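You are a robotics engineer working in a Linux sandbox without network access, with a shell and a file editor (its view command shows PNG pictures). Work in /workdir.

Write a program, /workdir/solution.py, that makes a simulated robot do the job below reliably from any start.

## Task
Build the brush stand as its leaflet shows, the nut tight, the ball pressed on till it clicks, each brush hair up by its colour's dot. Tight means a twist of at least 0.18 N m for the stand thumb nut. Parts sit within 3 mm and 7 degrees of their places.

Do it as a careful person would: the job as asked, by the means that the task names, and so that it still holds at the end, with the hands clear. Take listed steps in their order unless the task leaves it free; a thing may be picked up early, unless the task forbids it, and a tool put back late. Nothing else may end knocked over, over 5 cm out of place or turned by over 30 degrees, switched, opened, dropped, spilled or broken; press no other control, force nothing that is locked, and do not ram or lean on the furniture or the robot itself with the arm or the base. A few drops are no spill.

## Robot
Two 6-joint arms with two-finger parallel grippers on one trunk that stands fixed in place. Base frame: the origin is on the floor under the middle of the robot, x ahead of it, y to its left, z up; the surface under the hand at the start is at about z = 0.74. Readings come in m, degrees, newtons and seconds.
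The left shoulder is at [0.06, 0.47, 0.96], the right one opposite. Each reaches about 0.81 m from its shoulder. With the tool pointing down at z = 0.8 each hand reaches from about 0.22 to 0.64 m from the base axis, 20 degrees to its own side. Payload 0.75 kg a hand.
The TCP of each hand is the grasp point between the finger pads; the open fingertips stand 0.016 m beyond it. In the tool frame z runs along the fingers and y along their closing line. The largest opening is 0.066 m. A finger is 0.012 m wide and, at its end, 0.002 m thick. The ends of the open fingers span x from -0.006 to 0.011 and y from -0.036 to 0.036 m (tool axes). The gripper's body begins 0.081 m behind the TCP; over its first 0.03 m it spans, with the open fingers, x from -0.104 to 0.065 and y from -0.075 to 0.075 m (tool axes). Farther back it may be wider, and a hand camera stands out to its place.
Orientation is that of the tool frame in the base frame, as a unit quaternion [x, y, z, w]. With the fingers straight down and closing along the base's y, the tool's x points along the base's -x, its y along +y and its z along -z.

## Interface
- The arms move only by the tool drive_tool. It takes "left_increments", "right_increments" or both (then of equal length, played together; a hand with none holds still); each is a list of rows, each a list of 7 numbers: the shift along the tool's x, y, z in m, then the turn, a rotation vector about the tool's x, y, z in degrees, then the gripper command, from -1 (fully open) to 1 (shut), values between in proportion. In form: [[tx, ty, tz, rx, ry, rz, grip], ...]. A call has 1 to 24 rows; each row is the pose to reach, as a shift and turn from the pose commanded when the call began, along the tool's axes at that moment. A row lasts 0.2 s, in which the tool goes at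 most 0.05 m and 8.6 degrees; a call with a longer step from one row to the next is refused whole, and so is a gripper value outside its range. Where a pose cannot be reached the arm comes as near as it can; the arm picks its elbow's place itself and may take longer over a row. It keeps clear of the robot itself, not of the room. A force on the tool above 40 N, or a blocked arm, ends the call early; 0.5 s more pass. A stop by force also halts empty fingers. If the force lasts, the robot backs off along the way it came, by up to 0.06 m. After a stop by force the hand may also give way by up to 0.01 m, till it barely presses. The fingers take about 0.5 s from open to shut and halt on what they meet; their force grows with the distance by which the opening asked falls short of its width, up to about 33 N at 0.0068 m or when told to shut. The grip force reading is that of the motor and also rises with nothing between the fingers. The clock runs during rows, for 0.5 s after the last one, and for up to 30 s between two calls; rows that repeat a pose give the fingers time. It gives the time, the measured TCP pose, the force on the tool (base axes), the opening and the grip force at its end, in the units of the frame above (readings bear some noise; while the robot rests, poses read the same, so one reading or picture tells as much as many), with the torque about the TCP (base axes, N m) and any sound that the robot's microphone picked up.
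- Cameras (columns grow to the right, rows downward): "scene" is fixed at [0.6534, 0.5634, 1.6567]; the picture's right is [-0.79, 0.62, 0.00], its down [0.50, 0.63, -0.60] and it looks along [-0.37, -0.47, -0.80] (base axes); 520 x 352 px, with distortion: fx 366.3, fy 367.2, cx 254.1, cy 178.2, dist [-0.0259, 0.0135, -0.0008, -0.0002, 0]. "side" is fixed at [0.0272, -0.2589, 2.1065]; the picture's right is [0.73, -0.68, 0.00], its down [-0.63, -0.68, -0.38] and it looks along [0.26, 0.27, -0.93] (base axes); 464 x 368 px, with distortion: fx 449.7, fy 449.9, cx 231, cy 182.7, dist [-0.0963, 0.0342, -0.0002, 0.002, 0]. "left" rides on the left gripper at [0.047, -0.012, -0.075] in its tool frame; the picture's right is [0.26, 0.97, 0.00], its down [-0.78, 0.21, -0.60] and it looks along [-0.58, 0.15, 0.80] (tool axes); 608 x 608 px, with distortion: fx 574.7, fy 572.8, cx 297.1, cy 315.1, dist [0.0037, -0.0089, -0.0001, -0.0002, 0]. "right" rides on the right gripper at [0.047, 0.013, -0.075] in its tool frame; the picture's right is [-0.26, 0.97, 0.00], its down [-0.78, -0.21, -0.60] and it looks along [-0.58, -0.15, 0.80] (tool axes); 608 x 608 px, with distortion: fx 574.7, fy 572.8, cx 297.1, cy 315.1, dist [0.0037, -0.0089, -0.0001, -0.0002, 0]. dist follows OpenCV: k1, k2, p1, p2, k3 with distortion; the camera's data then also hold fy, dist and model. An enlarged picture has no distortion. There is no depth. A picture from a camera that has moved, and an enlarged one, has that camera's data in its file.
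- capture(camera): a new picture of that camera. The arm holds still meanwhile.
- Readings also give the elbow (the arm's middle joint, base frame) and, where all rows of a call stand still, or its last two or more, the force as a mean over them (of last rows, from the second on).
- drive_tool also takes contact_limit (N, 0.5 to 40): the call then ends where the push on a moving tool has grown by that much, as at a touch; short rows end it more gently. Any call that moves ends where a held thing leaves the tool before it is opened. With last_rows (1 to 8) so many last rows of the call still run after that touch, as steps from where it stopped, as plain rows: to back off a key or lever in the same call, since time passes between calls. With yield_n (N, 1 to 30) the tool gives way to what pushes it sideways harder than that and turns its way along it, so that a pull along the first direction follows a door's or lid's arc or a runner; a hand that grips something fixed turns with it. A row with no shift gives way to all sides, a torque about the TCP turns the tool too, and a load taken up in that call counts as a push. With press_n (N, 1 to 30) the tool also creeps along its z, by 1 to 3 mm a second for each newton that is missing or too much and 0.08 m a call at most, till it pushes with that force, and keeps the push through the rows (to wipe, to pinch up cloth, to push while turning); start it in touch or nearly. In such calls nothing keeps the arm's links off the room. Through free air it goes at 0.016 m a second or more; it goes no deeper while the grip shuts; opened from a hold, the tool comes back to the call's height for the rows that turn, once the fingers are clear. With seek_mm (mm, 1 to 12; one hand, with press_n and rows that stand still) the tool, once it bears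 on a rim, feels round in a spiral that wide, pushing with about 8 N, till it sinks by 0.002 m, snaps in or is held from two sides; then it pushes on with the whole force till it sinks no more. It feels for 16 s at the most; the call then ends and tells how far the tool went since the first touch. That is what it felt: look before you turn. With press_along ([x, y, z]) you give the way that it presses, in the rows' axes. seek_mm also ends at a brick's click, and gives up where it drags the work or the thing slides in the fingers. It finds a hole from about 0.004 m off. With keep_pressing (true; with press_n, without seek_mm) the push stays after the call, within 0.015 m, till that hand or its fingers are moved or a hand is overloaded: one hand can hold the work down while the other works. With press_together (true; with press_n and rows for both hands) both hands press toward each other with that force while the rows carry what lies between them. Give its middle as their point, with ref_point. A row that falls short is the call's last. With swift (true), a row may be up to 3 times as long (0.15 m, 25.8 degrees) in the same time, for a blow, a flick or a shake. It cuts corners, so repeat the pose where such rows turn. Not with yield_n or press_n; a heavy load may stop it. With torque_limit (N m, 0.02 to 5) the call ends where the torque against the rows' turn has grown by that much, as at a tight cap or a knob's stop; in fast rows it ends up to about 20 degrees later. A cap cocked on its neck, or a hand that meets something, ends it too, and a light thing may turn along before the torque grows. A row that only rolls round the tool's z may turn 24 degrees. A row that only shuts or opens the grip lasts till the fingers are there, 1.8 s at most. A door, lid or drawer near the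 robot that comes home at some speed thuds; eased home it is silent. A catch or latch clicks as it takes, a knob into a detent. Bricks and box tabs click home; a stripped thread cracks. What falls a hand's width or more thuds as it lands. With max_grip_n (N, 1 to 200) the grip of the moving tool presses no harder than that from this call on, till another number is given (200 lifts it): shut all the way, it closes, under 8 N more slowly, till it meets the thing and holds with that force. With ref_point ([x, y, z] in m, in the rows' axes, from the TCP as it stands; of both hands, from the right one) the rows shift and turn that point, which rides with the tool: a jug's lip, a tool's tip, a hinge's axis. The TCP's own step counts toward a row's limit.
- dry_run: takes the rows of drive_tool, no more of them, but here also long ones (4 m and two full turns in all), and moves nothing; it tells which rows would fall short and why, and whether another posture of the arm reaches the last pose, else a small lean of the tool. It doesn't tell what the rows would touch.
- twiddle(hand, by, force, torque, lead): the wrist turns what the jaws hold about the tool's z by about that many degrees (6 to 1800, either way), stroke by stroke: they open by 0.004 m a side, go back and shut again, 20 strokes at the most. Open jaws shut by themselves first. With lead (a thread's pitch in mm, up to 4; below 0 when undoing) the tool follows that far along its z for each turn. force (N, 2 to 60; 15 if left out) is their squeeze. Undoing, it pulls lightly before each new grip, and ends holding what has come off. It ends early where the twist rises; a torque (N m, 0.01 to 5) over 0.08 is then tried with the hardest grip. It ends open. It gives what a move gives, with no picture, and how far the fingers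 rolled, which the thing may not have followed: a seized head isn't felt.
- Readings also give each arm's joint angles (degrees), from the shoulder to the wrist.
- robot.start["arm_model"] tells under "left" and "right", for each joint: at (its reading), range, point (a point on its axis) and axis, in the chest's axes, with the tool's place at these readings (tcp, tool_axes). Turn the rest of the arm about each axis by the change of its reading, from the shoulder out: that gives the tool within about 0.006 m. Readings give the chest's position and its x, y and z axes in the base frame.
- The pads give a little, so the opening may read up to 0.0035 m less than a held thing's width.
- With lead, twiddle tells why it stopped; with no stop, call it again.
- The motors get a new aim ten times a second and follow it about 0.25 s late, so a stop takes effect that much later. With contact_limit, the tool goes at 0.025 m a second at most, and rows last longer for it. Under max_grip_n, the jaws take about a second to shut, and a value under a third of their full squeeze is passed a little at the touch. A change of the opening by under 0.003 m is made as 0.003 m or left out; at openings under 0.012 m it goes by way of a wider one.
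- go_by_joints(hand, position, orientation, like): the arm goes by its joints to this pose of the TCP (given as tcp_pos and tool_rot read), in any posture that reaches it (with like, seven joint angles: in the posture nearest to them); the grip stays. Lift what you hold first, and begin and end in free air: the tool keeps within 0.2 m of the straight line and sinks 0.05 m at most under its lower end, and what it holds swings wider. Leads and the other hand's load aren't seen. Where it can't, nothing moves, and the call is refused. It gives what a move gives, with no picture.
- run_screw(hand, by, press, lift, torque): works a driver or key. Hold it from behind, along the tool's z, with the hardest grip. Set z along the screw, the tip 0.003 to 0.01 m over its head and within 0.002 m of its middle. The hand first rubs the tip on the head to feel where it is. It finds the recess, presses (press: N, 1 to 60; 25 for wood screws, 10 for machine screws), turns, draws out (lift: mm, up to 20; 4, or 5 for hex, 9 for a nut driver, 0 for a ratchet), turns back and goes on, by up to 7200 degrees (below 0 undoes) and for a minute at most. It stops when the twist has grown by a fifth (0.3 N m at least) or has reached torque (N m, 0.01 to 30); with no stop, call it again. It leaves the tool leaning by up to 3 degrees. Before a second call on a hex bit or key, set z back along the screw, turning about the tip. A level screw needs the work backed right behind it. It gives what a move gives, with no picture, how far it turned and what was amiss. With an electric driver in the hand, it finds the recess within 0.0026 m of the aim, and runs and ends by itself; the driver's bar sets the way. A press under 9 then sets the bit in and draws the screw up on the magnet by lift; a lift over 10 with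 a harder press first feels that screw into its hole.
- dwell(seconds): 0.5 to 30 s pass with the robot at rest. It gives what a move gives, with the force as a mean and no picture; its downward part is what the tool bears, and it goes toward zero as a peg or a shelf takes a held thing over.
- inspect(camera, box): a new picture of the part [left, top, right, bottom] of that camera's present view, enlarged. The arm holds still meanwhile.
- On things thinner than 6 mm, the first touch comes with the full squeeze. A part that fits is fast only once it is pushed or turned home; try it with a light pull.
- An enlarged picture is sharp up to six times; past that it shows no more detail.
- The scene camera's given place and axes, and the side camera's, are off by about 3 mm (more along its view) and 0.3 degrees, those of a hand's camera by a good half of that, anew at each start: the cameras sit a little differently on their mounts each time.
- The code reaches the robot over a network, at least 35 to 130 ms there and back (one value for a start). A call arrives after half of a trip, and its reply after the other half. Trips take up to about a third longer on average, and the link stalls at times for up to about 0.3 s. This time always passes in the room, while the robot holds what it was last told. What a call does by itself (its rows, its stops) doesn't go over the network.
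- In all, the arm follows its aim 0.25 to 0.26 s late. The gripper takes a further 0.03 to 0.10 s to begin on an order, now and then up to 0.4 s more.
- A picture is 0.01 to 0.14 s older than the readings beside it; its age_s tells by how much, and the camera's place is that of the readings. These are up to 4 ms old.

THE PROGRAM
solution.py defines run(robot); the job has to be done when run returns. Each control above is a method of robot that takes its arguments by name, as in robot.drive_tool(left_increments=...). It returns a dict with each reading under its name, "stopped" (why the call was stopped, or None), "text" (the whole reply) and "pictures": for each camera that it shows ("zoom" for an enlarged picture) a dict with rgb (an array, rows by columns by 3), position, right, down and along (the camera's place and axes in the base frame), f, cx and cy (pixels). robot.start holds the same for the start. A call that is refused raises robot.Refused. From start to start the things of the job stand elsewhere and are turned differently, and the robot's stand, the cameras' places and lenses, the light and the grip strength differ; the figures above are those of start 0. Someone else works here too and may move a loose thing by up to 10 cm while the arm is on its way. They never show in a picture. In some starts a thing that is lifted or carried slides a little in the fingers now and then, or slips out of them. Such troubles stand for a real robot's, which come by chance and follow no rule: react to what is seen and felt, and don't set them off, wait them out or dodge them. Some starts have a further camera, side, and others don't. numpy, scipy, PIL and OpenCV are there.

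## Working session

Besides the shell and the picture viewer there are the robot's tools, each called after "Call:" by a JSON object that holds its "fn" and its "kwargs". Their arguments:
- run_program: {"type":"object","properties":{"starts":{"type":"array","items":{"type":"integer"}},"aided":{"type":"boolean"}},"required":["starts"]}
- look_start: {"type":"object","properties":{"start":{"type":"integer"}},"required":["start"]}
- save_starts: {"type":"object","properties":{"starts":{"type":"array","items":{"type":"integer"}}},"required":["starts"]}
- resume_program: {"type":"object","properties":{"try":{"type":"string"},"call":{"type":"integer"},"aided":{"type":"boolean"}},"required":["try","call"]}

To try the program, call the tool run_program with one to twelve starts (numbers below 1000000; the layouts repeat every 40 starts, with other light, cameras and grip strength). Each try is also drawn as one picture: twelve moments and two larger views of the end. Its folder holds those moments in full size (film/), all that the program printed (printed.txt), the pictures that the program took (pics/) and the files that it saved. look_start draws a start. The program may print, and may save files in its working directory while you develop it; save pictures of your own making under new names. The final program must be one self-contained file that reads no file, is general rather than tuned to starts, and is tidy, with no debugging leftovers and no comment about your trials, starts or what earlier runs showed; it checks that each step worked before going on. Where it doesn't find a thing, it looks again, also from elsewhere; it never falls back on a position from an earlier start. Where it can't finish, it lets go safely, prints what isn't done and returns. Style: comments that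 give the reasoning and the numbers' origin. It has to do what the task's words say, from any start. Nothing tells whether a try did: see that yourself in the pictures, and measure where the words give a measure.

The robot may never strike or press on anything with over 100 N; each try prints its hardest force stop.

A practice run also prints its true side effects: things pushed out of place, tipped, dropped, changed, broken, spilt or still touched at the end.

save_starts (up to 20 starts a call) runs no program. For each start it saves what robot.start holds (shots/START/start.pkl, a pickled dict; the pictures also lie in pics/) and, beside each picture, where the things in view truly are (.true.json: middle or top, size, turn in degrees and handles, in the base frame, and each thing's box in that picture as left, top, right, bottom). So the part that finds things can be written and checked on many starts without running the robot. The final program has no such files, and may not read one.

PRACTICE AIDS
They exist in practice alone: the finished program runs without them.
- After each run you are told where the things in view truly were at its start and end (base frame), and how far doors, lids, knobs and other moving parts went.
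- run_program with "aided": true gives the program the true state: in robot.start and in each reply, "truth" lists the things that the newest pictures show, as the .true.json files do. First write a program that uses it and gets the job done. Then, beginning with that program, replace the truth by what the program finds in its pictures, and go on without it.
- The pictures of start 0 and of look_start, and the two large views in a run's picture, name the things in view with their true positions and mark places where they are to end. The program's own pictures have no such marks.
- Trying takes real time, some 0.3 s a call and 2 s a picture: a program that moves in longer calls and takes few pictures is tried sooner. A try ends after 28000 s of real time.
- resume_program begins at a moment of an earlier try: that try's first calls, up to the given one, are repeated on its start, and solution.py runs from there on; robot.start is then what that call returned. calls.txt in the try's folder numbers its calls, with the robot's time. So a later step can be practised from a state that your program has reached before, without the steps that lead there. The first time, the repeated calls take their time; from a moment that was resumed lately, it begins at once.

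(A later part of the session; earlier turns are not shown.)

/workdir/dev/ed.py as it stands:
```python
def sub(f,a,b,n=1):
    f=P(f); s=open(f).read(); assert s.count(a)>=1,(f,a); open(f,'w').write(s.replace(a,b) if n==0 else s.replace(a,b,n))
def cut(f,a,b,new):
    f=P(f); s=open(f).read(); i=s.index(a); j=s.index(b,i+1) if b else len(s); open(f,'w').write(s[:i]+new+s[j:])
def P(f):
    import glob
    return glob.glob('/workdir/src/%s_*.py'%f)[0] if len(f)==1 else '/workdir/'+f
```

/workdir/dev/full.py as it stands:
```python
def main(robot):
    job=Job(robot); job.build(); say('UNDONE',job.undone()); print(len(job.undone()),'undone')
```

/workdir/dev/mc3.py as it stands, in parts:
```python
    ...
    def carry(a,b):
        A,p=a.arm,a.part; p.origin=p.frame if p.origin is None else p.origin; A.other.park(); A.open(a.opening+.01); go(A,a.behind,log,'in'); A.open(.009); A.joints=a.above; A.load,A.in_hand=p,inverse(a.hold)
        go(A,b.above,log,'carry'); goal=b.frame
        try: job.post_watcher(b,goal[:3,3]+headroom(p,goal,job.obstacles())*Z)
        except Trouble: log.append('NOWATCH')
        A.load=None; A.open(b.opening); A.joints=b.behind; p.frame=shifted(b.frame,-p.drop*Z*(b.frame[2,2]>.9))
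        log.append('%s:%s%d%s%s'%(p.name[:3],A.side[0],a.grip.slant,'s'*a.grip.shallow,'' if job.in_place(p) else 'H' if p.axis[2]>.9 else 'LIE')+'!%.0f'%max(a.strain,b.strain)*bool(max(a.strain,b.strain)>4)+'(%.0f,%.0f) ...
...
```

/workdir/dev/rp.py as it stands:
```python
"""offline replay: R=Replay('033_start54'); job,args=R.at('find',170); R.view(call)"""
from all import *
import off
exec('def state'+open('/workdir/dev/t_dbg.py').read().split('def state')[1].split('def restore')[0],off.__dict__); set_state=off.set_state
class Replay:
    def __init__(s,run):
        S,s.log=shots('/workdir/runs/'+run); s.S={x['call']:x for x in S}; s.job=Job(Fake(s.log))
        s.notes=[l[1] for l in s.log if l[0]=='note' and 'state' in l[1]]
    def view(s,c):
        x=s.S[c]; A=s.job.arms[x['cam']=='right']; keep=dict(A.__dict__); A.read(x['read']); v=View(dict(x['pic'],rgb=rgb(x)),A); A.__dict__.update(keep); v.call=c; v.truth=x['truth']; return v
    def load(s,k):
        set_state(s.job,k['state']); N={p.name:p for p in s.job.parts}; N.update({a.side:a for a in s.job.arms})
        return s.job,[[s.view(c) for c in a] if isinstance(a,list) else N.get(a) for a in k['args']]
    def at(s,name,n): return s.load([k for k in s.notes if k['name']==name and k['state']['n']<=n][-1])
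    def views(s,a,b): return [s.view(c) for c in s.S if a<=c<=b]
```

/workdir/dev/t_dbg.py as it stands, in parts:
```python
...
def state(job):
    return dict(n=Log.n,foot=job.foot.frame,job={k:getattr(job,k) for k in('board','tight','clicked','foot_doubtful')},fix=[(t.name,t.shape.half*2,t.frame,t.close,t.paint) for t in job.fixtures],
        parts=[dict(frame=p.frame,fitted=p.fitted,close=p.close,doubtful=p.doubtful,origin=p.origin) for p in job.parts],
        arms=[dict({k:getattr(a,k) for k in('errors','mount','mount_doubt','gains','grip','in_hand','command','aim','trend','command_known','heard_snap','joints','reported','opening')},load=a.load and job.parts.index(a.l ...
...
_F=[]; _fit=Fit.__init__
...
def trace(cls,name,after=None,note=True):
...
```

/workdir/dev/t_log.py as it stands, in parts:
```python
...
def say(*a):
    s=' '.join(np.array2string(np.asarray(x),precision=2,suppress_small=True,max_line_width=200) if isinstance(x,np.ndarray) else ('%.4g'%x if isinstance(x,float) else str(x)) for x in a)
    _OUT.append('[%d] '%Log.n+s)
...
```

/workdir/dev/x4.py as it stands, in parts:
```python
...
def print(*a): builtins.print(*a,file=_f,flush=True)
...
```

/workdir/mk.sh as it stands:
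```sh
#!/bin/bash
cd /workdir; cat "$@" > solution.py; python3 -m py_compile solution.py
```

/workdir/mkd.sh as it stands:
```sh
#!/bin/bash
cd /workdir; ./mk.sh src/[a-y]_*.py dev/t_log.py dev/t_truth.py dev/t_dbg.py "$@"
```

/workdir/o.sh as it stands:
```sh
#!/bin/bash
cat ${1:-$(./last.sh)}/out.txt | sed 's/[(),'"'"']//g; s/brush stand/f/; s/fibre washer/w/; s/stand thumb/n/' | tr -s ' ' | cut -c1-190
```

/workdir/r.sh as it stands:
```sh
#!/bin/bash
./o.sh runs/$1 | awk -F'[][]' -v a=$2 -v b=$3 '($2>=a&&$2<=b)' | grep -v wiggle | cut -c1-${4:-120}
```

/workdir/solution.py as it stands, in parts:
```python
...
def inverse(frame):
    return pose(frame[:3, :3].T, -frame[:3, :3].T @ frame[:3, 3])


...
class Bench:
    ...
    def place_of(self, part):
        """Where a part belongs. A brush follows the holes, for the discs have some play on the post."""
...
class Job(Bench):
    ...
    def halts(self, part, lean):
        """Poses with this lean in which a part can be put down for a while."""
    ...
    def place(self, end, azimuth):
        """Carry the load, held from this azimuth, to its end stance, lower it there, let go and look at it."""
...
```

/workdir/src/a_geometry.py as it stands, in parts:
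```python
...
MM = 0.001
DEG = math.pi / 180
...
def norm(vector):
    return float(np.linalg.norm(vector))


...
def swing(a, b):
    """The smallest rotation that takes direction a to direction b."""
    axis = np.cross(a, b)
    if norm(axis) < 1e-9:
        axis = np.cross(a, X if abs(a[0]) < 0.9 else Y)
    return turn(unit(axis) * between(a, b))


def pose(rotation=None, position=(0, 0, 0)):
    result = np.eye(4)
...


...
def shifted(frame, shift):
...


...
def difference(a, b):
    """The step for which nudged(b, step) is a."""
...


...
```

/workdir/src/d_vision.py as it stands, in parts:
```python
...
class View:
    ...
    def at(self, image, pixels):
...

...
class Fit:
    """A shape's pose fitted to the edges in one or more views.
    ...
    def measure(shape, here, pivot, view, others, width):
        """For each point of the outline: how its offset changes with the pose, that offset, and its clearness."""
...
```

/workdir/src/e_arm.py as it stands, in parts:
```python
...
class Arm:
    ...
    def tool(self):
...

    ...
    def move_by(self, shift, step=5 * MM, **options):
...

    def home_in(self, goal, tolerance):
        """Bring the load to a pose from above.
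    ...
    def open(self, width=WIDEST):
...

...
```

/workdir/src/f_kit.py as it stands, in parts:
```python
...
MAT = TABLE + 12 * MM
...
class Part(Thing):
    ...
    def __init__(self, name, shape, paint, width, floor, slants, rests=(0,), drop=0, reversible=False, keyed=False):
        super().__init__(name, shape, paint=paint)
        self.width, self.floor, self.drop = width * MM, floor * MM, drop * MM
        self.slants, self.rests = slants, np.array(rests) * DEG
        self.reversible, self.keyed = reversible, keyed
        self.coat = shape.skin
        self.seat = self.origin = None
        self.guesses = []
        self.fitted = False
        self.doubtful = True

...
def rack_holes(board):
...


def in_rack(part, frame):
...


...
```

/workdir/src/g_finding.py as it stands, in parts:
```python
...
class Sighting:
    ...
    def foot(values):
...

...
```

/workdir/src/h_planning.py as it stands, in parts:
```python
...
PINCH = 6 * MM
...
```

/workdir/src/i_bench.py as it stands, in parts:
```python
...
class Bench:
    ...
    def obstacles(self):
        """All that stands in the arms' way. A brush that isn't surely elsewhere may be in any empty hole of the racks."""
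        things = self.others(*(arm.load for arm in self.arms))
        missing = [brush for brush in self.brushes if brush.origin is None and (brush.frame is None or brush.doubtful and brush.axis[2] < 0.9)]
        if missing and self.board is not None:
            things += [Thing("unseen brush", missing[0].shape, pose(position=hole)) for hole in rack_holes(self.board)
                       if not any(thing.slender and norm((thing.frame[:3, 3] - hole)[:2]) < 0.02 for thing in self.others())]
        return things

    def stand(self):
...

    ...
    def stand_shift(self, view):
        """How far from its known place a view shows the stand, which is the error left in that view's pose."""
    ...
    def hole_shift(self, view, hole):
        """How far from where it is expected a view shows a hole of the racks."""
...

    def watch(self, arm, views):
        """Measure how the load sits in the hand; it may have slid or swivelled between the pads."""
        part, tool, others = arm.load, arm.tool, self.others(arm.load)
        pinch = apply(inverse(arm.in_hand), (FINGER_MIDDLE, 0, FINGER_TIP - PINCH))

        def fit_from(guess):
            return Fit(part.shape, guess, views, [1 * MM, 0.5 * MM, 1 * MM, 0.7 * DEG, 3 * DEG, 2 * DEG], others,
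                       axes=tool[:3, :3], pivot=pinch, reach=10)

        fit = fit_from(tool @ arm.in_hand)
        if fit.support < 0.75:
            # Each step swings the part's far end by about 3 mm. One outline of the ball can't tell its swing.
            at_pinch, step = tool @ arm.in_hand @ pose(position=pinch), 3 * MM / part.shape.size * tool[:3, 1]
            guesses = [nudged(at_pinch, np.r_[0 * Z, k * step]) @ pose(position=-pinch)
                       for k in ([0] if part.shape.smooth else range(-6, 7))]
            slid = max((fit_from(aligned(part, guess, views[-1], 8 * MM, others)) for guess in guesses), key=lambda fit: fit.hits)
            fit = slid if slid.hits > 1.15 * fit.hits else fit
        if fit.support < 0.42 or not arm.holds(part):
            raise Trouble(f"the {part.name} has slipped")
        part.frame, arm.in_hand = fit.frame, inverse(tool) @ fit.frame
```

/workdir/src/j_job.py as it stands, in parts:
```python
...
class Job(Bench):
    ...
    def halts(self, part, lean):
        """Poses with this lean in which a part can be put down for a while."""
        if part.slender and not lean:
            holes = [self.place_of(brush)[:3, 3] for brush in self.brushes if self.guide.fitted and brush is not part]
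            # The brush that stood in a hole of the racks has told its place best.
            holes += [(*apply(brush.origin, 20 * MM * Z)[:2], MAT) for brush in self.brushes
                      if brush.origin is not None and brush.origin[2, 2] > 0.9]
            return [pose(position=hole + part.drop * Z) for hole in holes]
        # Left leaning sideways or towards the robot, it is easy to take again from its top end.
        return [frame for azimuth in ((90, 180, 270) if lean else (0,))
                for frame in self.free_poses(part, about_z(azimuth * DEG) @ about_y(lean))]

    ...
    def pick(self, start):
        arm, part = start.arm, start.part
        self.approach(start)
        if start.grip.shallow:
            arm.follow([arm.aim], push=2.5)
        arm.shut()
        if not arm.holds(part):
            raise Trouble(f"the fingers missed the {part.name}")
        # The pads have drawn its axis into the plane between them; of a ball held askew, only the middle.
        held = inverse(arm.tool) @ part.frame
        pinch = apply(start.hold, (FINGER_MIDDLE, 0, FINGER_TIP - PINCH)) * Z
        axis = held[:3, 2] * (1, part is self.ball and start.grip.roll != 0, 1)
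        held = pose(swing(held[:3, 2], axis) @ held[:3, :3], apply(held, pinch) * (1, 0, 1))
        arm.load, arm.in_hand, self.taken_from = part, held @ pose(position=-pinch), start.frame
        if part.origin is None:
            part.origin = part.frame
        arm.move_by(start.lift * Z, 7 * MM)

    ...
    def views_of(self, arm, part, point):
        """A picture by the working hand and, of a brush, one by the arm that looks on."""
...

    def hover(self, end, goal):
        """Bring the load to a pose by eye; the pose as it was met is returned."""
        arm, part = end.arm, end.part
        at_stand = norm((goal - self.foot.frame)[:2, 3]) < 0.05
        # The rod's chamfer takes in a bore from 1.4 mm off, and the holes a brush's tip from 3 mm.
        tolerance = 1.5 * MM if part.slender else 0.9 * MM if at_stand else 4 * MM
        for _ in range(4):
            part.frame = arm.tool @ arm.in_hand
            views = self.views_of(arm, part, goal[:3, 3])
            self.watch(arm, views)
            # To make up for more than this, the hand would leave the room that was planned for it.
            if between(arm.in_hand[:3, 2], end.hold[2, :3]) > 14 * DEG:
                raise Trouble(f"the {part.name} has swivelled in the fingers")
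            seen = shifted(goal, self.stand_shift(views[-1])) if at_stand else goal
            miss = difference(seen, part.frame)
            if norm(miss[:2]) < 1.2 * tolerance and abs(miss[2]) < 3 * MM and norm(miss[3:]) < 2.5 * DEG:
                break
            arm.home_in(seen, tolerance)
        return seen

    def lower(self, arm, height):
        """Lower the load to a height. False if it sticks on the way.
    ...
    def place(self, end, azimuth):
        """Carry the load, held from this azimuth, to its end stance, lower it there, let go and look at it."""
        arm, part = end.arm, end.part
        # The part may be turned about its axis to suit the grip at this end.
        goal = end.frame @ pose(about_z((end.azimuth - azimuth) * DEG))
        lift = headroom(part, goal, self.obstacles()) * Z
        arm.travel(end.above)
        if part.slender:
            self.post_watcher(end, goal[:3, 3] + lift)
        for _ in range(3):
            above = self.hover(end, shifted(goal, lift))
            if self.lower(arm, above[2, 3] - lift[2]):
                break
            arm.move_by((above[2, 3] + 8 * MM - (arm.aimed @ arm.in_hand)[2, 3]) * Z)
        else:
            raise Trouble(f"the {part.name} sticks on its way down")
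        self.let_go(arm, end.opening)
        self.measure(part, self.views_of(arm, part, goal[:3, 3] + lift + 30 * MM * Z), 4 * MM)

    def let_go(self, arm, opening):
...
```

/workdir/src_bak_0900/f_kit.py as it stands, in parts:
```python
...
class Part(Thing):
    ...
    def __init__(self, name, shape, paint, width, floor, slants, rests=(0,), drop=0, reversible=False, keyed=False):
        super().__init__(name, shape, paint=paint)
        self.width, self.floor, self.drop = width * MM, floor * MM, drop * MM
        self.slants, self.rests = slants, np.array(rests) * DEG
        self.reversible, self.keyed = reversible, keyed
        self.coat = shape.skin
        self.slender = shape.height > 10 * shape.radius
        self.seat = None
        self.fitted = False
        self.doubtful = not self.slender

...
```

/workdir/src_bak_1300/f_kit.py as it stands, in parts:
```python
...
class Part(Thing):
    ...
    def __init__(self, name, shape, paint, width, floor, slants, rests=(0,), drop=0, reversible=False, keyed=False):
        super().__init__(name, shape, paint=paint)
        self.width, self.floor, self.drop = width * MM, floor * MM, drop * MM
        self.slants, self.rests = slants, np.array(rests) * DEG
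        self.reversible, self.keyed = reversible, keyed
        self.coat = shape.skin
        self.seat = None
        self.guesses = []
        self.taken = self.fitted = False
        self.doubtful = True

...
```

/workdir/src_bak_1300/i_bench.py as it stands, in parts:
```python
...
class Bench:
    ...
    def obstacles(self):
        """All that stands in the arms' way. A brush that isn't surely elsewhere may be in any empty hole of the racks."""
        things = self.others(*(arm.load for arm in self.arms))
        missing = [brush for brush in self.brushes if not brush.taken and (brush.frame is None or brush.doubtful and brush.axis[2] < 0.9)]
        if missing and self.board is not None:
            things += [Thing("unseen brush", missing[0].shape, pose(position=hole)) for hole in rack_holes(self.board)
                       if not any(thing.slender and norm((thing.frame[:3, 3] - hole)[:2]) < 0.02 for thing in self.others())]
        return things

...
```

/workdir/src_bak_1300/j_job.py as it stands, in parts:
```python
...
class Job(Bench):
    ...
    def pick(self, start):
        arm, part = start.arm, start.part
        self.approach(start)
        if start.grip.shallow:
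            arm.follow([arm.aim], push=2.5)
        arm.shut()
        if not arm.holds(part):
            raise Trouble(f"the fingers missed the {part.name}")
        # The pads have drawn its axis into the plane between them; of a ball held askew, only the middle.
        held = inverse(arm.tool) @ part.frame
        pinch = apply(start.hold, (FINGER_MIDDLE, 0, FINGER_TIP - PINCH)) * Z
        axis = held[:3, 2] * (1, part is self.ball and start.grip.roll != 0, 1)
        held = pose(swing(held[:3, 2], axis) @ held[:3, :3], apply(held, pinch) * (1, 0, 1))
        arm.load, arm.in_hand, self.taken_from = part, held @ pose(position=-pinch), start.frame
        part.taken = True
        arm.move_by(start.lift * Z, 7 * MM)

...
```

```bash
cd /workdir && cat > /tmp/e.py <<'E'
from ed import *
sub('f','''        self.seat = self.origin = None
''','''        self.seat = None
''')
sub('f','self.fitted = False','self.taken = self.fitted = False')
sub('i','if brush.origin is None and','if not brush.taken and')
sub('j','''        if part.origin is None:
            part.origin = part.frame
''','''        part.taken = True
''')
cut('j','''            # The brush that stood in a hole''','''        # Left leaning''','''            return [pose(position=hole + part.drop * Z) for hole in (*holes, *rack_holes(self.board))]
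''')
sub('f','-256','-255',0)
sub('i','''        def fit_from(guess):
            return Fit(part.shape, guess, views, [1 * MM, 0.5 * MM, 1 * MM, 0.7 * DEG, 3 * DEG, 2 * DEG], others,
                       axes=tool[:3, :3], pivot=pinch, reach=10)
''','''        axes, doubt = tool[:3, :3], [1 * MM, 0.5 * MM, 1 * MM, 0.7 * DEG, 3 * DEG, 2 * DEG]
        if part.slender:
            # If it were free to, a fit would slide along the handle's taper to suit a blurred width.
            axes, doubt = axes @ swing(Z, arm.in_hand[:3, 2] * (1, 0, 1)), [1 * MM, 0.5 * MM, 0.3 * MM, 1 * DEG, 3 * DEG, 1 * DEG]

        def fit_from(guess):
            return Fit(part.shape, guess, views, doubt, others, axes=axes, pivot=pinch, reach=10)
''')
sub('i','''FINGER_TIP - PINCH))

        axes''','''FINGER_TIP - PINCH))
        axes''')
sub('j','''        at_stand = norm((goal - self.foot.frame)[:2, 3]) < 0.05
        # The rod's chamfer takes in a bore from 1.4 mm off, and the holes a brush's tip from 3 mm.
        tolerance = 1.5 * MM if part.slender else 0.9 * MM if at_stand else 4 * MM
''','''        # The rod's chamfer takes in a bore from 1.4 mm off, and the holes a brush's tip from 2 to 3 mm.
        tolerance = 1.3 * MM if part.slender else 0.9 * MM if self.at_stand(goal) else 4 * MM
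''')
sub('j','''            seen = shifted(goal, self.stand_shift(views[-1])) if at_stand else goal
''','''            seen = self.as_seen(part, goal, views[-1])
''')
sub('i','''    def watch(self''','''    def at_stand(self, frame):
        return norm((frame - self.foot.frame)[:2, 3]) < 0.05

    def as_seen(self, part, goal, view):
        """A part's goal, shifted to where a view shows the stand or the rack that it is at."""
        if in_rack(part, goal):
            return shifted(goal, self.hole_shift(view, (*goal[:2, 3], MAT)))
        return shifted(goal, self.stand_shift(view)) if self.at_stand(goal) else goal

    def watch(self''')
sub('j','''    def hover(self, end, goal):
        """Bring the load to a pose by eye; the pose as it was met is returned."""''','''    def hover(self, end, goal, lift):
        """Bring the load over its goal by eye; that goal as it was seen is returned."""''')
sub('j','views = self.views_of(arm, part, goal[:3, 3])','views = self.views_of(arm, part, goal[:3, 3] + lift)')
sub('j','miss = difference(seen, part.frame)','miss = difference(shifted(seen, lift), part.frame)')
sub('j','arm.home_in(seen, tolerance)','arm.home_in(shifted(seen, lift), tolerance)')
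sub('j','''            above = self.hover(end, shifted(goal, lift))
            if self.lower(arm, above[2, 3] - lift[2]):
                break
            arm.move_by((above[2, 3] + 8 * MM - (arm.aimed @ arm.in_hand)[2, 3]) * Z)
''','''            height = self.hover(end, goal, lift)[2, 3]
            # A rack's narrow hole may bind on the last of the way; let go, the brush slides down by itself.
            if self.lower(arm, height) or in_rack(part, arm.tool @ arm.in_hand):
                break
            arm.move_by(lift + (height + 8 * MM - (arm.aimed @ arm.in_hand)[2, 3]) * Z)
''')
sub('j','''        self.measure(part, self.views_of(arm, part, goal[:3, 3] + lift + 30 * MM * Z), 4 * MM)
''','''        self.measure(part, views := self.views_of(arm, part, goal[:3, 3] + lift + 30 * MM * Z), 4 * MM)
        if part.keyed:
            # Held in the hand, a dish or disc hides the stand.
            self.as_seen(part, goal, views[-1])
''')
sub('dev/mc3.py'," p.origin=p.frame if p.origin is None else p.origin;","")
sub('dev/t_dbg.py',"origin=p.origin","taken=p.taken")
open('/workdir/dev/t_dbg.py','a').write("trace(Job,'hole_shift',lambda s,r,*a,**k: say('  hole %.2f'%_F[-1].support,(r*1e3).round(1)))\n")
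E
./py /tmp/e.py; ./r.sh 045_start111 1535 1580; ./r.sh 045_start111 415 445; ./r.sh 045_start85 790 916 | grep -vE "home_in|watch|measure"; cat dev/mc2.py
```

```text
[1538] measure 0.95/74 err [-0.5 -1.0 1.8] lean 2/T179 h -45.2
[1541] measure 0.92/153 err [-0.8 -0.9 1.7] lean 2/T179 h -45.3
[1544] picked 8.7 [20.7]
[1548] watch 0.90/100 [ 1. -1. -0.5] [ 0. 1.4 -0.4] err [-0.3 -2.0 2.1] lean 2/T179
[1548] stand 0.53/668 [-0.1 1.3 -0.2]
[1552] home_in 2 [-0.2 0.6 0.2]
[1554] watch 0.88/124 [-0.6 1. 1.1] [-0.1 -0.4 0.7] err [-0.2 -1.1 1.3] lean 0/T179
[1554] stand 0.54/664 [-0.1 1.3 -0.2]
[1561] lower False 7 calls 57.5 [1.4 0.3]
[1564] watch 0.91/114 [0.3 0.8 0.5] [-0.1 -0. 0.5] err [-0.3 -1.1 -0.8] lean 1/T179
[1564] stand 0.53/666 [ 0. 1.2 -0.2]
[1572] home_in 4 [-0.7 -0.1 -0.6]
[1574] watch 0.89/121 [-0. -0.2 0.2] [ 0. -0. -0.1] err [-0.0 -1.2 -0.8] lean 0/T180
[1574] stand 0.52/664 [-0. 1.1 -0.2]
[421] home_in 4 [-0. 0.5 0.7]
[422] watch 0.53/190 SLID [ 0.1 -0.1 -0.1] [0.1 0. 0.1] err [-0.1 -0.5 0.3] lean 0 yaw -1.4/T0-2
[422] stand 0.00/0 [0. 0. 0.]
[434] lower False 12 calls 7.1 [ 2.1 -1.6]
[436] watch 0.63/184 SLID [ 1.5 0.2 -1.1] [0.2 6.4 0.1] err [0.1 -0.1 0.5] lean 7 yaw -1.4/T6-1
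[436] stand 0.00/0 [0. 0. 0.]
[440] home_in 2 [ 0.1 -0.3 -0.3]
[441] watch 0.62/183 SLID [ 0.2 0.1 -0.2] [-0. -0.1 0.1] err [0.7 -0.4 0.4] lean 0 yaw -1.4/T1-1
[441] stand 0.00/0 [0. 0. 0.]
[793] confirm ball True 0.81 lean 109 at [169 -150 -1] cpu 2
[793] NO PLAN ball cpu 9
[793] PLAN ball right slant 160 strain 5.5 0.4 crowd 1.3 0.9 HALT [0.363 0.145] lean 104 cpu 2
[793] PLAN LAST RESORT ball right askew 0.20 strain 3.2 crowd 6.9 cpu 6
[793] NO PLAN ball cpu 7
[793] PLAN LAST RESORT ball right askew 0.23 strain 4.5 crowd 5.2 cpu 6
[793] NO PLAN ball cpu 9
[793] PLAN LAST RESORT ball right askew 0.23 strain 3.8 crowd 5.5 cpu 7
[803] picked 8.7 [27.0]
[807] stand 0.55/409 [-0. 0.1 -0.8]
[811] stand 0.56/404 [-0. 0.1 -0.9]
[819] lower True 8 calls -2.5 [-29.6 -0.6]
[834] picked 8.7 [27.1]
[838] stand 0.57/581 [ 0.5 0.1 -0.9]
[848] stand 0.56/574 [ 0.4 0. -0.9]
[857] lower True 9 calls -0.3 [-73.2 0.3]
[869] confirm ball True 0.84 lean 109 at [169 -150 -1] cpu 1
[869] PLAN LAST RESORT ball right askew 0.13 strain 3.7 crowd 4.0 cpu 7
[870] TROUBLE in travel : no free way for the right arm []
[872] DONE recover
[879] confirm ball True 0.84 lean 109 at [168 -150 -1] cpu 1
[879] PLAN LAST RESORT ball right askew 0.23 strain 3.8 crowd 5.7 cpu 7
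[890] picked 22.2 [27.4]
[900] lower True 1 calls 0.0 [-151.3 77.9]
[915] confirm ball True 0.76 lean 108 at [-151 89 12] cpu 2
[915] PLAN ball left slant -50 strain 0.3 0.3 crowd 0.0 0.0 HALT [0.452 0.172] lean 0 cpu 2
"""each layout's own parts (and the ball at the sleeves' places)"""
from mc import *
def forward(job,p):
    def handy(frame):
        with job.supposing({o: job.place_of(o) for o in job.stack[:job.stack.index(p)]} | {p: frame}): return job.plan(p)
    if p in job.stack[3:] and not handy(p.frame) and (m:=job.any_move(p,handy)): p.frame=(m[1] if len(m)>1 else down(job,m[0])).frame; print("  ",len(m),m[0].hold[2,1].round(2),round(m[0].strain+m[0].crowding)); return ['fwd']
    return []
if __name__=='__main__':
  rng=np.random.default_rng(0)
  for n in eval(sys.argv[1]):
    for i in eval(sys.argv[2]):
        job=make(n); p=job.stack[i]
        if i==7:
            q=max(job.stack[1],job.stack[3],key=lambda q:0 if q.frame is None else min(norm(q.middle-a.shoulder) for a in job.arms)); at=np.array({5:(.683,-.082,0),6:(.639,.065,0)}.get(n,q.middle)); q.frame=None
            p.frame=resting(p.shape,about_z(rng.uniform(0,6.28))@about_y(rng.choice(p.rests)),ground(at,job.others()))
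        if p.frame is None: continue
        at=p.middle.round(3); l=between(p.axis,Z)/DEG; t=time.time(); r=forward(job,p); upto(job,p); r+=solve(job,p)
        if len(r)>1+(i==7) or 'FAIL' in r: print(n,p.name[:6],at,'lean %.0f'%l,*r,'%.0fs'%(time.time()-t),flush=True)
```

```bash
cd /workdir && sed -i 's/return job.plan(p)$/return len(job.plan(p) or ())==2/' dev/mc2.py && (timeout 570 ./py dev/mc2.py 'range(0,40,2)' 'range(8)' > /tmp/a.txt & timeout 570 ./py dev/mc2.py 'range(1,40,2)' 'range(8)' > /tmp/b.txt; wait); cat /tmp/a.txt /tmp/b.txt
```

```text
   1 -0.76 0
0 ball [0.62  0.163 0.751] lean 104 fwd l-50>0 l18>0 30s
2 long s [0.246 0.091 0.751] lean 90 l-50>0 l25>0 18s
   2 0.0 1
4 ball [ 0.576 -0.055  0.764] lean 49 fwd r30>0 r18>0 23s
   1 0.07 4
6 ball [0.639 0.065 0.764] lean 132 fwd r-80s>49 l10>0 l18>0 137s
8 ball [0.573 0.042 0.764] lean 167 l-150s>104 r80>49 l10>0 l10>0 208s
   1 0.16 1
10 long s [0.663 0.083 0.751] lean 90 fwd l45>0 18s
   2 0.0 7
10 ball [0.663 0.083 0.752] lean 132 fwd l0>0 l35>0 15s
1 ball [0.593 0.123 0.763] lean 104 l90>49 r40>0 r26>0 16s
5 ball [ 0.683 -0.082  0.752] lean 49 [ora,red] ora:r50>0 [red] FAIL 124s
7 short  [ 0.608 -0.179  0.759] lean 0 r10>0 l48>0 4s
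   1 -0.02 7
7 long s [ 0.674 -0.115  0.752] lean 90 fwd r55>0 21s
7 ball [ 0.674 -0.115  0.752] lean 132 [pur] pur:r30>0 LAST-38/3 r-140s@-0>104 l-50>0 l45>0 84s
9 short  [0.27  0.231 0.751] lean 90 l110>90 l48>0 28s
9 ball [0.494 0.264 0.764] lean 167 l-110>76 l30>0 l18>0 29s
11 short  [0.607 0.167 0.751] lean 90 l50s@0>0 r48>0 8s
11 ball [0.607 0.167 0.752] lean 132 l100s>49 l-30>0 l26>0 13s
15 ball [0.656 0.182 0.752] lean 132 l160>104 r60>0 l18>0 19s
17 ball [0.522 0.281 0.763] lean 104 l90>49 r40>0 r35>0 23s
   1 0.05 2
19 long s [0.617 0.026 0.751] lean 90 fwd l45>0 22s
```

```bash
cd /workdir && (timeout 575 ./py dev/mc3.py '[6,8,10,14,20,26,28,32,34,2,0,4,12,16]' > /tmp/a.txt & timeout 575 ./py dev/mc3.py '[5,7,13,15,23,25,29,31,21,27,1,3,35,37]' > /tmp/b.txt; wait); cat /tmp/a.txt /tmp/b.txt | grep -E "NO|LEFT|LIE|!|slow|Gave|^(14|25|23|28) "; cat /tmp/a.txt /tmp/b.txt | wc -l
```

```text
6 40s bla:l55 slow4:in whi:r10H whi:l65 pur:l55 red:r30H red:l55 blu:r88 ora:r65 gre:r55 yel:r55
8 38s bla:l45 slow6:in whi:r10H whi:l55 pur:l35 red:l35 blu:l65 ora:l45 gre:l45 yel:r88
14 28s bla:l78 whi:r30H whi:r65 pur:l65 red:r30H red:r65 blu:r65 ora:r65 gre:r55 yel:r55
28 24s bla:l45 whi:r30H whi:l65 pur:l45 red:l55 blu:r88 ora:l55 gre:l45 yel:r88
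23 43s bla:r65 whi:r30H whi:r65 red:r30H red:r55 pur:r55 ora:r55 blu:r55 yel:r45 gre:r55
25 27s bla:l78 whi:r30H whi:r65 pur:l65 red:r30H red:r65 blu:r88 ora:r65 gre:r55 yel:r55
31 34s bla:l45 slow7:in whi:r10H whi:l65 pur:l45 red:l55 blu:r88 ora:l55 gre:l45 yel:r88
28
```

```bash
cd /workdir && ./mk.sh src/*.py && (python -m pyflakes solution.py 2>&1 | head); cat > /tmp/sm.py <<'E'
from rp import *
for n,first_ in((1044,1),(1011,0),(168,0)):
    R=Replay('045_start85' if n>200 else '045_start86'); job,(A,V)=R.at('watch',n); p=A.load
    class E: arm=A; part=p; hold=inverse(A.in_hand); azimuth=0; above=None; opening=.024; frame=min(job.halts(p,0),key=lambda f:norm((f-p.frame)[:3,3])) if first_ else shifted(job.place_of(p),p.drop*Z)
    job.views_of=lambda *a:V; A.home_in=lambda g,t:print('home',g[:3,3].round(4)); A.travel=job.post_watcher=job.let_go=lambda *a:0; A.move_by=lambda s:print('by',s.round(4)); it=iter((False,True)); job.lower=lambda a,h:(print('lower',h),next(it))[1]
    job.place(E,0)
E
./py /tmp/sm.py | uniq; ./mkd.sh dev/full.py
```

```text
python3.13: No module named pyflakes
home [ 0.43   -0.1615  0.79  ]
lower 0.7540000115333362
by [ 0.      0.     -0.0069]
home [ 0.43   -0.1615  0.79  ]
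lower 0.7540000115333362
home [0.5293 0.1049 0.8614]
lower 0.8003855851509827
by [ 0.      0.     -0.0071]
home [0.5293 0.1049 0.8614]
lower 0.8003855851509827
home [0.5228 0.105  0.901 ]
lower 0.766
by [ 0.      0.     -0.0058]
home [0.5228 0.105  0.901 ]
lower 0.766
```

Call:
{"fn": "run_program", "kwargs": {"starts": [120,121,122,124,127,128,129,130], "aided": true}}

```text
start 120: the program ran to its end; ended at 1929 s after 1171 calls; force stops 0; side effects: none; picture: runs/046_start120/film.png
truly, at the start (base frame, m): brush stand foot middle [0.472, 0.039, 0.825], turned -89.0 degrees; drip dish middle [0.373, 0.189, 0.76], turned 91.0 degrees; short sleeve middle [0.62, 0.164, 0.752], turned 92.0 degrees; socket disc middle [0.31, 0.404, 0.763], turned -130.0 degrees; long sleeve middle [0.587, 0.251, 0.769], turned -87.0 degrees; guide disc middle [0.467, 0.333, 0.761], turned 151.0 degrees; fibre washer middle [0.331, 0.082, 0.761], turned -89.0 degrees; red-handled brush middle [0.477, -0.187, 0.847], turned -89.0 degrees; orange-handled brush middle [0.388, -0.247, 0.847], turned -89.0 degrees; yellow-handled brush middle [0.476, -0.3, 0.847], turned -89.0 degrees; green-handled brush middle [0.386, -0.135, 0.847], turned -89.0 degrees; blue-handled brush middle [0.388, -0.299, 0.847], turned -89.0 degrees; purple-handled brush middle [0.476, -0.134, 0.847], turned -89.0 degrees; black-handled brush middle [0.387, -0.191, 0.847], turned -89.0 degrees; white-handled brush middle [0.475, -0.244, 0.847], turned -89.0 degrees; stand thumb nut middle [0.332, 0.017, 0.759], turned -89.0 degrees
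truly, at the end (base frame, m): brush stand foot middle [0.47, 0.039, 0.825], turned -90.0 degrees; drip dish middle [0.47, 0.039, 0.774], turned 89.0 degrees; short sleeve middle [0.471, 0.038, 0.789], turned 126.0 degrees; socket disc middle [0.47, 0.039, 0.807], turned 89.0 degrees; long sleeve middle [0.47, 0.039, 0.835], turned -110.0 degrees; guide disc middle [0.47, 0.039, 0.861], turned 90.0 degrees; fibre washer middle [0.471, 0.038, 0.871], turned -132.0 degrees; red-handled brush middle [0.508, 0.026, 0.894], turned -150.0 degrees; orange-handled brush middle [0.486, 0.002, 0.893], turned -30.0 degrees; yellow-handled brush middle [0.455, 0.002, 0.893], turned -131.0 degrees; green-handled brush middle [0.434, 0.023, 0.893], turned -129.0 degrees; blue-handled brush middle [0.433, 0.054, 0.893], turned -130.0 degrees; purple-handled brush middle [0.455, 0.076, 0.893], turned -43.0 degrees; black-handled brush middle [0.486, 0.075, 0.893], turned -39.0 degrees; white-handled brush middle [0.507, 0.054, 0.893], turned -179.0 degrees; stand thumb nut middle [0.47, 0.039, 0.88], turned -167.0 degrees
0 undone

start 121: the program ran to its end; ended at 1932 s after 1168 calls; force stops 0; side effects: none; picture: runs/046_start121/film.png
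truly, at the start (base frame, m): brush stand foot middle [0.467, -0.047, 0.825], turned -90.0 degrees; drip dish middle [0.362, 0.128, 0.76], turned -90.0 degrees; short sleeve middle [0.427, -0.163, 0.759], turned -91.0 degrees; socket disc middle [0.359, 0.29, 0.763], turned -170.0 degrees; long sleeve middle [0.593, 0.123, 0.769], turned -153.0 degrees; guide disc middle [0.533, 0.24, 0.761], turned 171.0 degrees; fibre washer middle [0.327, -0.002, 0.761], turned -90.0 degrees; red-handled brush middle [0.469, -0.275, 0.847], turned -90.0 degrees; orange-handled brush middle [0.379, -0.332, 0.847], turned -90.0 degrees; yellow-handled brush middle [0.467, -0.386, 0.847], turned -90.0 degrees; green-handled brush middle [0.379, -0.22, 0.847], turned -90.0 degrees; blue-handled brush middle [0.379, -0.384, 0.847], turned -90.0 degrees; purple-handled brush middle [0.469, -0.22, 0.847], turned -90.0 degrees; black-handled brush middle [0.379, -0.276, 0.847], turned -90.0 degrees; white-handled brush middle [0.467, -0.33, 0.847], turned -90.0 degrees; stand thumb nut middle [0.327, -0.067, 0.759], turned -90.0 degrees
truly, at the end (base frame, m): brush stand foot middle [0.466, -0.048, 0.825], turned -90.0 degrees; drip dish middle [0.466, -0.047, 0.774], turned 180.0 degrees; short sleeve middle [0.466, -0.047, 0.789], turned -72.0 degrees; socket disc middle [0.466, -0.048, 0.807], turned 89.0 degrees; long sleeve middle [0.466, -0.048, 0.835], turned 164.0 degrees; guide disc middle [0.466, -0.048, 0.861], turned 90.0 degrees; fibre washer middle [0.467, -0.048, 0.871], turned -76.0 degrees; red-handled brush middle [0.503, -0.063, 0.894], turned -159.0 degrees; orange-handled brush middle [0.481, -0.085, 0.893], turned -91.0 degrees; yellow-handled brush middle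 [0.451, -0.085, 0.893], turned -101.0 degrees; green-handled brush middle [0.429, -0.063, 0.893], turned -112.0 degrees; blue-handled brush middle [0.427, -0.032, 0.894], turned -120.0 degrees; purple-handled brush middle [0.449, -0.01, 0.894], turned -21.0 degrees; black-handled brush middle [0.481, -0.011, 0.894], turned -36.0 degrees; white-handled brush middle [0.503, -0.033, 0.894], turned 180.0 degrees; stand thumb nut middle [0.466, -0.048, 0.88], turned 179.0 degrees
0 undone

start 122: the program ran to its end; ended at 2246 s after 1333 calls; force stops 1, the hardest at 40 N; side effects: none; picture: runs/046_start122/film.png
truly, at the start (base frame, m): brush stand foot middle [0.471, 0.104, 0.825], turned -90.0 degrees; drip dish middle [0.349, 0.284, 0.76], turned 127.0 degrees; short sleeve middle [0.494, 0.26, 0.759], turned 7.0 degrees; socket disc middle [0.431, 0.467, 0.763], turned -73.0 degrees; long sleeve middle [0.246, 0.091, 0.751], turned 88.0 degrees; guide disc middle [0.578, 0.354, 0.761], turned 175.0 degrees; fibre washer middle [0.332, 0.15, 0.761], turned -90.0 degrees; red-handled brush middle [0.472, -0.124, 0.847], turned -90.0 degrees; orange-handled brush middle [0.381, -0.18, 0.847], turned -90.0 degrees; yellow-handled brush middle [0.468, -0.235, 0.847], turned -90.0 degrees; green-handled brush middle [0.382, -0.068, 0.847], turned -90.0 degrees; blue-handled brush middle [0.381, -0.232, 0.847], turned -90.0 degrees; purple-handled brush middle [0.472, -0.069, 0.847], turned -90.0 degrees; black-handled brush middle [0.381, -0.124, 0.847], turned -90.0 degrees; white-handled brush middle [0.469, -0.179, 0.847], turned -90.0 degrees; stand thumb nut middle [0.331, 0.085, 0.759], turned -90.0 degrees
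truly, at the end (base frame, m): brush stand foot middle [0.469, 0.104, 0.825], turned -91.0 degrees; drip dish middle [0.469, 0.104, 0.774], turned 90.0 degrees; short sleeve middle [0.47, 0.104, 0.789], turned -4.0 degrees; socket disc middle [0.469, 0.104, 0.807], turned 178.0 degrees; long sleeve middle [0.469, 0.104, 0.835], turned 121.0 degrees; guide disc middle [0.469, 0.104, 0.861], turned 179.0 degrees; fibre washer middle [0.469, 0.104, 0.871], turned -115.0 degrees; red-handled brush middle [0.506, 0.088, 0.894], turned 19.0 degrees; orange-handled brush middle [0.484, 0.066, 0.893], turned -48.0 degrees; yellow-handled brush middle [0.453, 0.067, 0.893], turned -154.0 degrees; green-handled brush middle [0.432, 0.09, 0.893], turned -158.0 degrees; blue-handled brush middle [0.433, 0.12, 0.893], turned -24.0 degrees; purple-handled brush middle [0.455, 0.141, 0.893], turned -32.0 degrees; black-handled brush middle [0.485, 0.139, 0.894], turned -30.0 degrees; white-handled brush middle [0.506, 0.118, 0.893], turned -171.0 degrees; stand thumb nut middle [0.469, 0.104, 0.88], turned -180.0 degrees
0 undone

start 124: the program ran to its end; ended at 2323 s after 1376 calls; force stops 0; side effects: none; picture: runs/046_start124/film.png
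truly, at the start (base frame, m): brush stand foot middle [0.465, -0.04, 0.825], turned -90.0 degrees; drip dish middle [0.36, 0.135, 0.76], turned -90.0 degrees; short sleeve middle [0.258, 0.078, 0.751], turned 87.0 degrees; socket disc middle [0.364, 0.336, 0.763], turned 146.0 degrees; long sleeve middle [0.576, -0.055, 0.769], turned -59.0 degrees; guide disc middle [0.519, 0.246, 0.761], turned 33.0 degrees; fibre washer middle [0.325, 0.005, 0.761], turned -90.0 degrees; red-handled brush middle [0.467, -0.268, 0.847], turned -90.0 degrees; orange-handled brush middle [0.377, -0.325, 0.847], turned -90.0 degrees; yellow-handled brush middle [0.464, -0.378, 0.847], turned -90.0 degrees; green-handled brush middle [0.377, -0.213, 0.847], turned -90.0 degrees; blue-handled brush middle [0.377, -0.377, 0.847], turned -90.0 degrees; purple-handled brush middle [0.467, -0.213, 0.847], turned -90.0 degrees; black-handled brush middle [0.377, -0.269, 0.847], turned -90.0 degrees; white-handled brush middle [0.465, -0.323, 0.847], turned -90.0 degrees; stand thumb nut middle [0.325, -0.06, 0.759], turned -90.0 degrees
truly, at the end (base frame, m): brush stand foot middle [0.468, -0.054, 0.825], turned -99.0 degrees; drip dish middle [0.468, -0.054, 0.774], turned -98.0 degrees; short sleeve middle [0.469, -0.054, 0.789], turned 36.0 degrees; socket disc middle [0.468, -0.054, 0.807], turned 80.0 degrees; long sleeve middle [0.468, -0.054, 0.835], turned -83.0 degrees; guide disc middle [0.468, -0.054, 0.861], turned -100.0 degrees; fibre washer middle [0.468, -0.054, 0.871], turned -87.0 degrees; red-handled brush middle [0.502, -0.076, 0.894], turned -50.0 degrees; orange-handled brush middle [0.476, -0.093, 0.894], turned -40.0 degrees; yellow-handled brush middle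 [0.447, -0.088, 0.893], turned -58.0 degrees; green-handled brush middle [0.429, -0.063, 0.893], turned -121.0 degrees; blue-handled brush middle [0.435, -0.033, 0.893], turned -56.0 degrees; purple-handled brush middle [0.459, -0.015, 0.893], turned -22.0 degrees; black-handled brush middle [0.489, -0.021, 0.894], turned -39.0 degrees; white-handled brush middle [0.507, -0.045, 0.894], turned -150.0 degrees; stand thumb nut middle [0.468, -0.054, 0.88], turned 170.0 degrees
0 undone

start 127: the program ran to its end; ended at 3414 s after 1912 calls; force stops 0; side effects: none; picture: runs/046_start127/film.png
truly, at the start (base frame, m): brush stand foot middle [0.518, -0.007, 0.825], turned -90.0 degrees; drip dish middle [0.414, 0.169, 0.76], turned -90.0 degrees; short sleeve middle [0.608, -0.179, 0.759], turned 154.0 degrees; socket disc middle [0.349, 0.329, 0.763], turned 97.0 degrees; long sleeve middle [0.674, -0.115, 0.752], turned 93.0 degrees; guide disc middle [0.599, 0.308, 0.761], turned 59.0 degrees; fibre washer middle [0.378, 0.039, 0.761], turned -90.0 degrees; red-handled brush middle [0.518, -0.236, 0.847], turned -90.0 degrees; orange-handled brush middle [0.428, -0.292, 0.847], turned -91.0 degrees; yellow-handled brush middle [0.515, -0.347, 0.847], turned -90.0 degrees; green-handled brush middle [0.429, -0.179, 0.847], turned -91.0 degrees; blue-handled brush middle [0.427, -0.343, 0.847], turned -90.0 degrees; purple-handled brush middle [0.519, -0.18, 0.847], turned -90.0 degrees; black-handled brush middle [0.428, -0.235, 0.847], turned -90.0 degrees; white-handled brush middle [0.516, -0.29, 0.847], turned -90.0 degrees; stand thumb nut middle [0.378, -0.026, 0.759], turned -90.0 degrees
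truly, at the end (base frame, m): brush stand foot middle [0.517, -0.009, 0.825], turned -92.0 degrees; drip dish middle [0.517, -0.009, 0.774], turned -89.0 degrees; short sleeve middle [0.517, -0.01, 0.789], turned 171.0 degrees; socket disc middle [0.517, -0.008, 0.807], turned -3.0 degrees; long sleeve middle [0.517, -0.008, 0.835], turned -5.0 degrees; guide disc middle [0.517, -0.009, 0.861], turned -2.0 degrees; fibre washer middle [0.517, -0.008, 0.871], turned -78.0 degrees; red-handled brush middle [0.555, -0.025, 0.894], turned -128.0 degrees; orange-handled brush middle [0.434, -0.17, 0.854], turned -82.0 degrees; yellow-handled brush middle [0.501, -0.046, 0.894], turned -121.0 degrees; green-handled brush middle [0.479, -0.022, 0.893], turned -121.0 degrees; blue-handled brush middle [0.481, 0.008, 0.893], turned -130.0 degrees; purple-handled brush middle [0.503, 0.029, 0.893], turned -29.0 degrees; black-handled brush middle [0.533, 0.028, 0.893], turned -39.0 degrees; white-handled brush middle [0.554, 0.006, 0.893], turned -81.0 degrees; stand thumb nut middle [0.517, -0.009, 0.88], turned 139.0 degrees
Gave up: no free way for the right arm.
Gave up: the red brush sticks on its way down.
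Gave up: the orange brush has been moved.
Gave up: the orange brush has been moved.
1 undone

start 128: the program ran to its end; ended at 2304 s after 1365 calls; force stops 0; side effects: none; picture: runs/046_start128/film.png
truly, at the start (base frame, m): brush stand foot middle [0.46, 0.153, 0.825], turned -91.0 degrees; drip dish middle [0.359, 0.33, 0.76], turned -91.0 degrees; short sleeve middle [0.589, 0.123, 0.759], turned 11.0 degrees; socket disc middle [0.329, 0.504, 0.763], turned -120.0 degrees; long sleeve middle [0.573, 0.042, 0.769], turned -82.0 degrees; guide disc middle [0.532, 0.412, 0.761], turned -109.0 degrees; fibre washer middle [0.321, 0.201, 0.761], turned -91.0 degrees; red-handled brush middle [0.458, -0.076, 0.847], turned -91.0 degrees; orange-handled brush middle [0.367, -0.13, 0.847], turned -91.0 degrees; yellow-handled brush middle [0.454, -0.186, 0.847], turned -91.0 degrees; green-handled brush middle [0.369, -0.018, 0.847], turned -91.0 degrees; blue-handled brush middle [0.366, -0.182, 0.847], turned -91.0 degrees; purple-handled brush middle [0.459, -0.02, 0.847], turned -91.0 degrees; black-handled brush middle [0.368, -0.074, 0.847], turned -91.0 degrees; white-handled brush middle [0.455, -0.13, 0.847], turned -91.0 degrees; stand thumb nut middle [0.342, 0.246, 0.759], turned 177.0 degrees
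truly, at the end (base frame, m): brush stand foot middle [0.46, 0.154, 0.825], turned -91.0 degrees; drip dish middle [0.46, 0.153, 0.774], turned -91.0 degrees; short sleeve middle [0.46, 0.153, 0.789], turned -41.0 degrees; socket disc middle [0.459, 0.154, 0.807], turned -93.0 degrees; long sleeve middle [0.46, 0.153, 0.835], turned -85.0 degrees; guide disc middle [0.459, 0.154, 0.861], turned 177.0 degrees; fibre washer middle [0.459, 0.153, 0.871], turned -127.0 degrees; red-handled brush middle [0.495, 0.136, 0.894], turned -1.0 degrees; orange-handled brush middle [0.473, 0.118, 0.894], turned -31.0 degrees; yellow-handled brush middle [0.443, 0.117, 0.893], turned -70.0 degrees; green-handled brush middle [0.421, 0.14, 0.893], turned -41.0 degrees; blue-handled brush middle [0.423, 0.17, 0.893], turned -55.0 degrees; purple-handled brush middle [0.446, 0.191, 0.893], turned -35.0 degrees; black-handled brush middle [0.477, 0.19, 0.893], turned -28.0 degrees; white-handled brush middle [0.497, 0.167, 0.893], turned -30.0 degrees; stand thumb nut middle [0.46, 0.154, 0.88], turned 86.0 degrees
0 undone

start 129: the program ran to its end; ended at 1933 s after 1167 calls; force stops 0; side effects: none; picture: runs/046_start129/film.png
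truly, at the start (base frame, m): brush stand foot middle [0.466, 0.047, 0.825], turned -91.0 degrees; drip dish middle [0.363, 0.223, 0.76], turned -91.0 degrees; short sleeve middle [0.27, 0.231, 0.751], turned -91.0 degrees; socket disc middle [0.308, 0.361, 0.763], turned -113.0 degrees; long sleeve middle [0.494, 0.264, 0.769], turned 125.0 degrees; guide disc middle [0.548, 0.366, 0.761], turned 112.0 degrees; fibre washer middle [0.326, 0.093, 0.761], turned -91.0 degrees; red-handled brush middle [0.466, -0.181, 0.847], turned -91.0 degrees; orange-handled brush middle [0.375, -0.238, 0.847], turned -91.0 degrees; yellow-handled brush middle [0.463, -0.293, 0.847], turned -91.0 degrees; green-handled brush middle [0.376, -0.125, 0.847], turned -91.0 degrees; blue-handled brush middle [0.375, -0.289, 0.847], turned -91.0 degrees; purple-handled brush middle [0.466, -0.126, 0.847], turned -91.0 degrees; black-handled brush middle [0.375, -0.181, 0.847], turned -91.0 degrees; white-handled brush middle [0.463, -0.236, 0.847], turned -91.0 degrees; stand thumb nut middle [0.349, 0.021, 0.759], turned 59.0 degrees
truly, at the end (base frame, m): brush stand foot middle [0.466, 0.046, 0.825], turned -91.0 degrees; drip dish middle [0.466, 0.046, 0.774], turned -91.0 degrees; short sleeve middle [0.467, 0.046, 0.789], turned 129.0 degrees; socket disc middle [0.466, 0.047, 0.807], turned 89.0 degrees; guide disc middle [0.466, 0.046, 0.861], turned 89.0 degrees; fibre washer middle [0.466, 0.046, 0.871], turned -136.0 degrees; red-handled brush middle [0.503, 0.031, 0.894], turned -40.0 degrees; orange-handled brush middle [0.481, 0.009, 0.894], turned -21.0 degrees; yellow-handled brush middle [0.45, 0.01, 0.893], turned -142.0 degrees; green-handled brush middle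 [0.429, 0.032, 0.893], turned -126.0 degrees; blue-handled brush middle [0.429, 0.062, 0.893], turned -36.0 degrees; purple-handled brush middle [0.451, 0.084, 0.893], turned -46.0 degrees; black-handled brush middle [0.482, 0.083, 0.893], turned -21.0 degrees; white-handled brush middle [0.504, 0.061, 0.894], turned 179.0 degrees; stand thumb nut middle [0.466, 0.046, 0.88], turned -21.0 degrees; ball knob middle [0.466, 0.046, 0.9], turned 48.0 degrees
0 undone

start 130: the program ran to its end; ended at 2004 s after 1150 calls; force stops 0; side effects: none; picture: runs/046_start130/film.png
truly, at the start (base frame, m): brush stand foot middle [0.515, 0.004, 0.825], turned -90.0 degrees; drip dish middle [0.411, 0.179, 0.76], turned -90.0 degrees; short sleeve middle [0.549, 0.324, 0.759], turned -60.0 degrees; socket disc middle [0.364, 0.378, 0.763], turned 162.0 degrees; long sleeve middle [0.663, 0.083, 0.751], turned -87.0 degrees; guide disc middle [0.59, 0.23, 0.761], turned 178.0 degrees; fibre washer middle [0.375, 0.049, 0.761], turned -90.0 degrees; red-handled brush middle [0.517, -0.224, 0.847], turned -90.0 degrees; orange-handled brush middle [0.427, -0.281, 0.847], turned -90.0 degrees; yellow-handled brush middle [0.515, -0.335, 0.847], turned -90.0 degrees; green-handled brush middle [0.427, -0.169, 0.847], turned -90.0 degrees; blue-handled brush middle [0.427, -0.333, 0.847], turned -90.0 degrees; purple-handled brush middle [0.517, -0.169, 0.847], turned -90.0 degrees; black-handled brush middle [0.427, -0.225, 0.847], turned -90.0 degrees; white-handled brush middle [0.515, -0.279, 0.847], turned -90.0 degrees; stand thumb nut middle [0.375, -0.016, 0.759], turned -90.0 degrees
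truly, at the end (base frame, m): brush stand foot middle [0.514, 0.004, 0.825], turned -91.0 degrees; drip dish middle [0.514, 0.004, 0.774], turned 179.0 degrees; short sleeve middle [0.514, 0.002, 0.789], turned -132.0 degrees; socket disc middle [0.514, 0.004, 0.807], turned 88.0 degrees; long sleeve middle [0.515, 0.003, 0.835], turned -106.0 degrees; guide disc middle [0.514, 0.004, 0.861], turned 178.0 degrees; fibre washer middle [0.514, 0.004, 0.871], turned -77.0 degrees; red-handled brush middle [0.551, -0.013, 0.893], turned -40.0 degrees; orange-handled brush middle [0.529, -0.034, 0.894], turned -30.0 degrees; yellow-handled brush middle [0.498, -0.033, 0.894], turned -120.0 degrees; green-handled brush middle [0.477, -0.011, 0.894], turned -129.0 degrees; blue-handled brush middle [0.478, 0.02, 0.893], turned -141.0 degrees; purple-handled brush middle [0.5, 0.041, 0.893], turned -29.0 degrees; black-handled brush middle [0.531, 0.04, 0.893], turned -38.0 degrees; white-handled brush middle [0.551, 0.018, 0.893], turned -172.0 degrees; stand thumb nut middle [0.514, 0.004, 0.88], turned 172.0 degrees
0 undone
```

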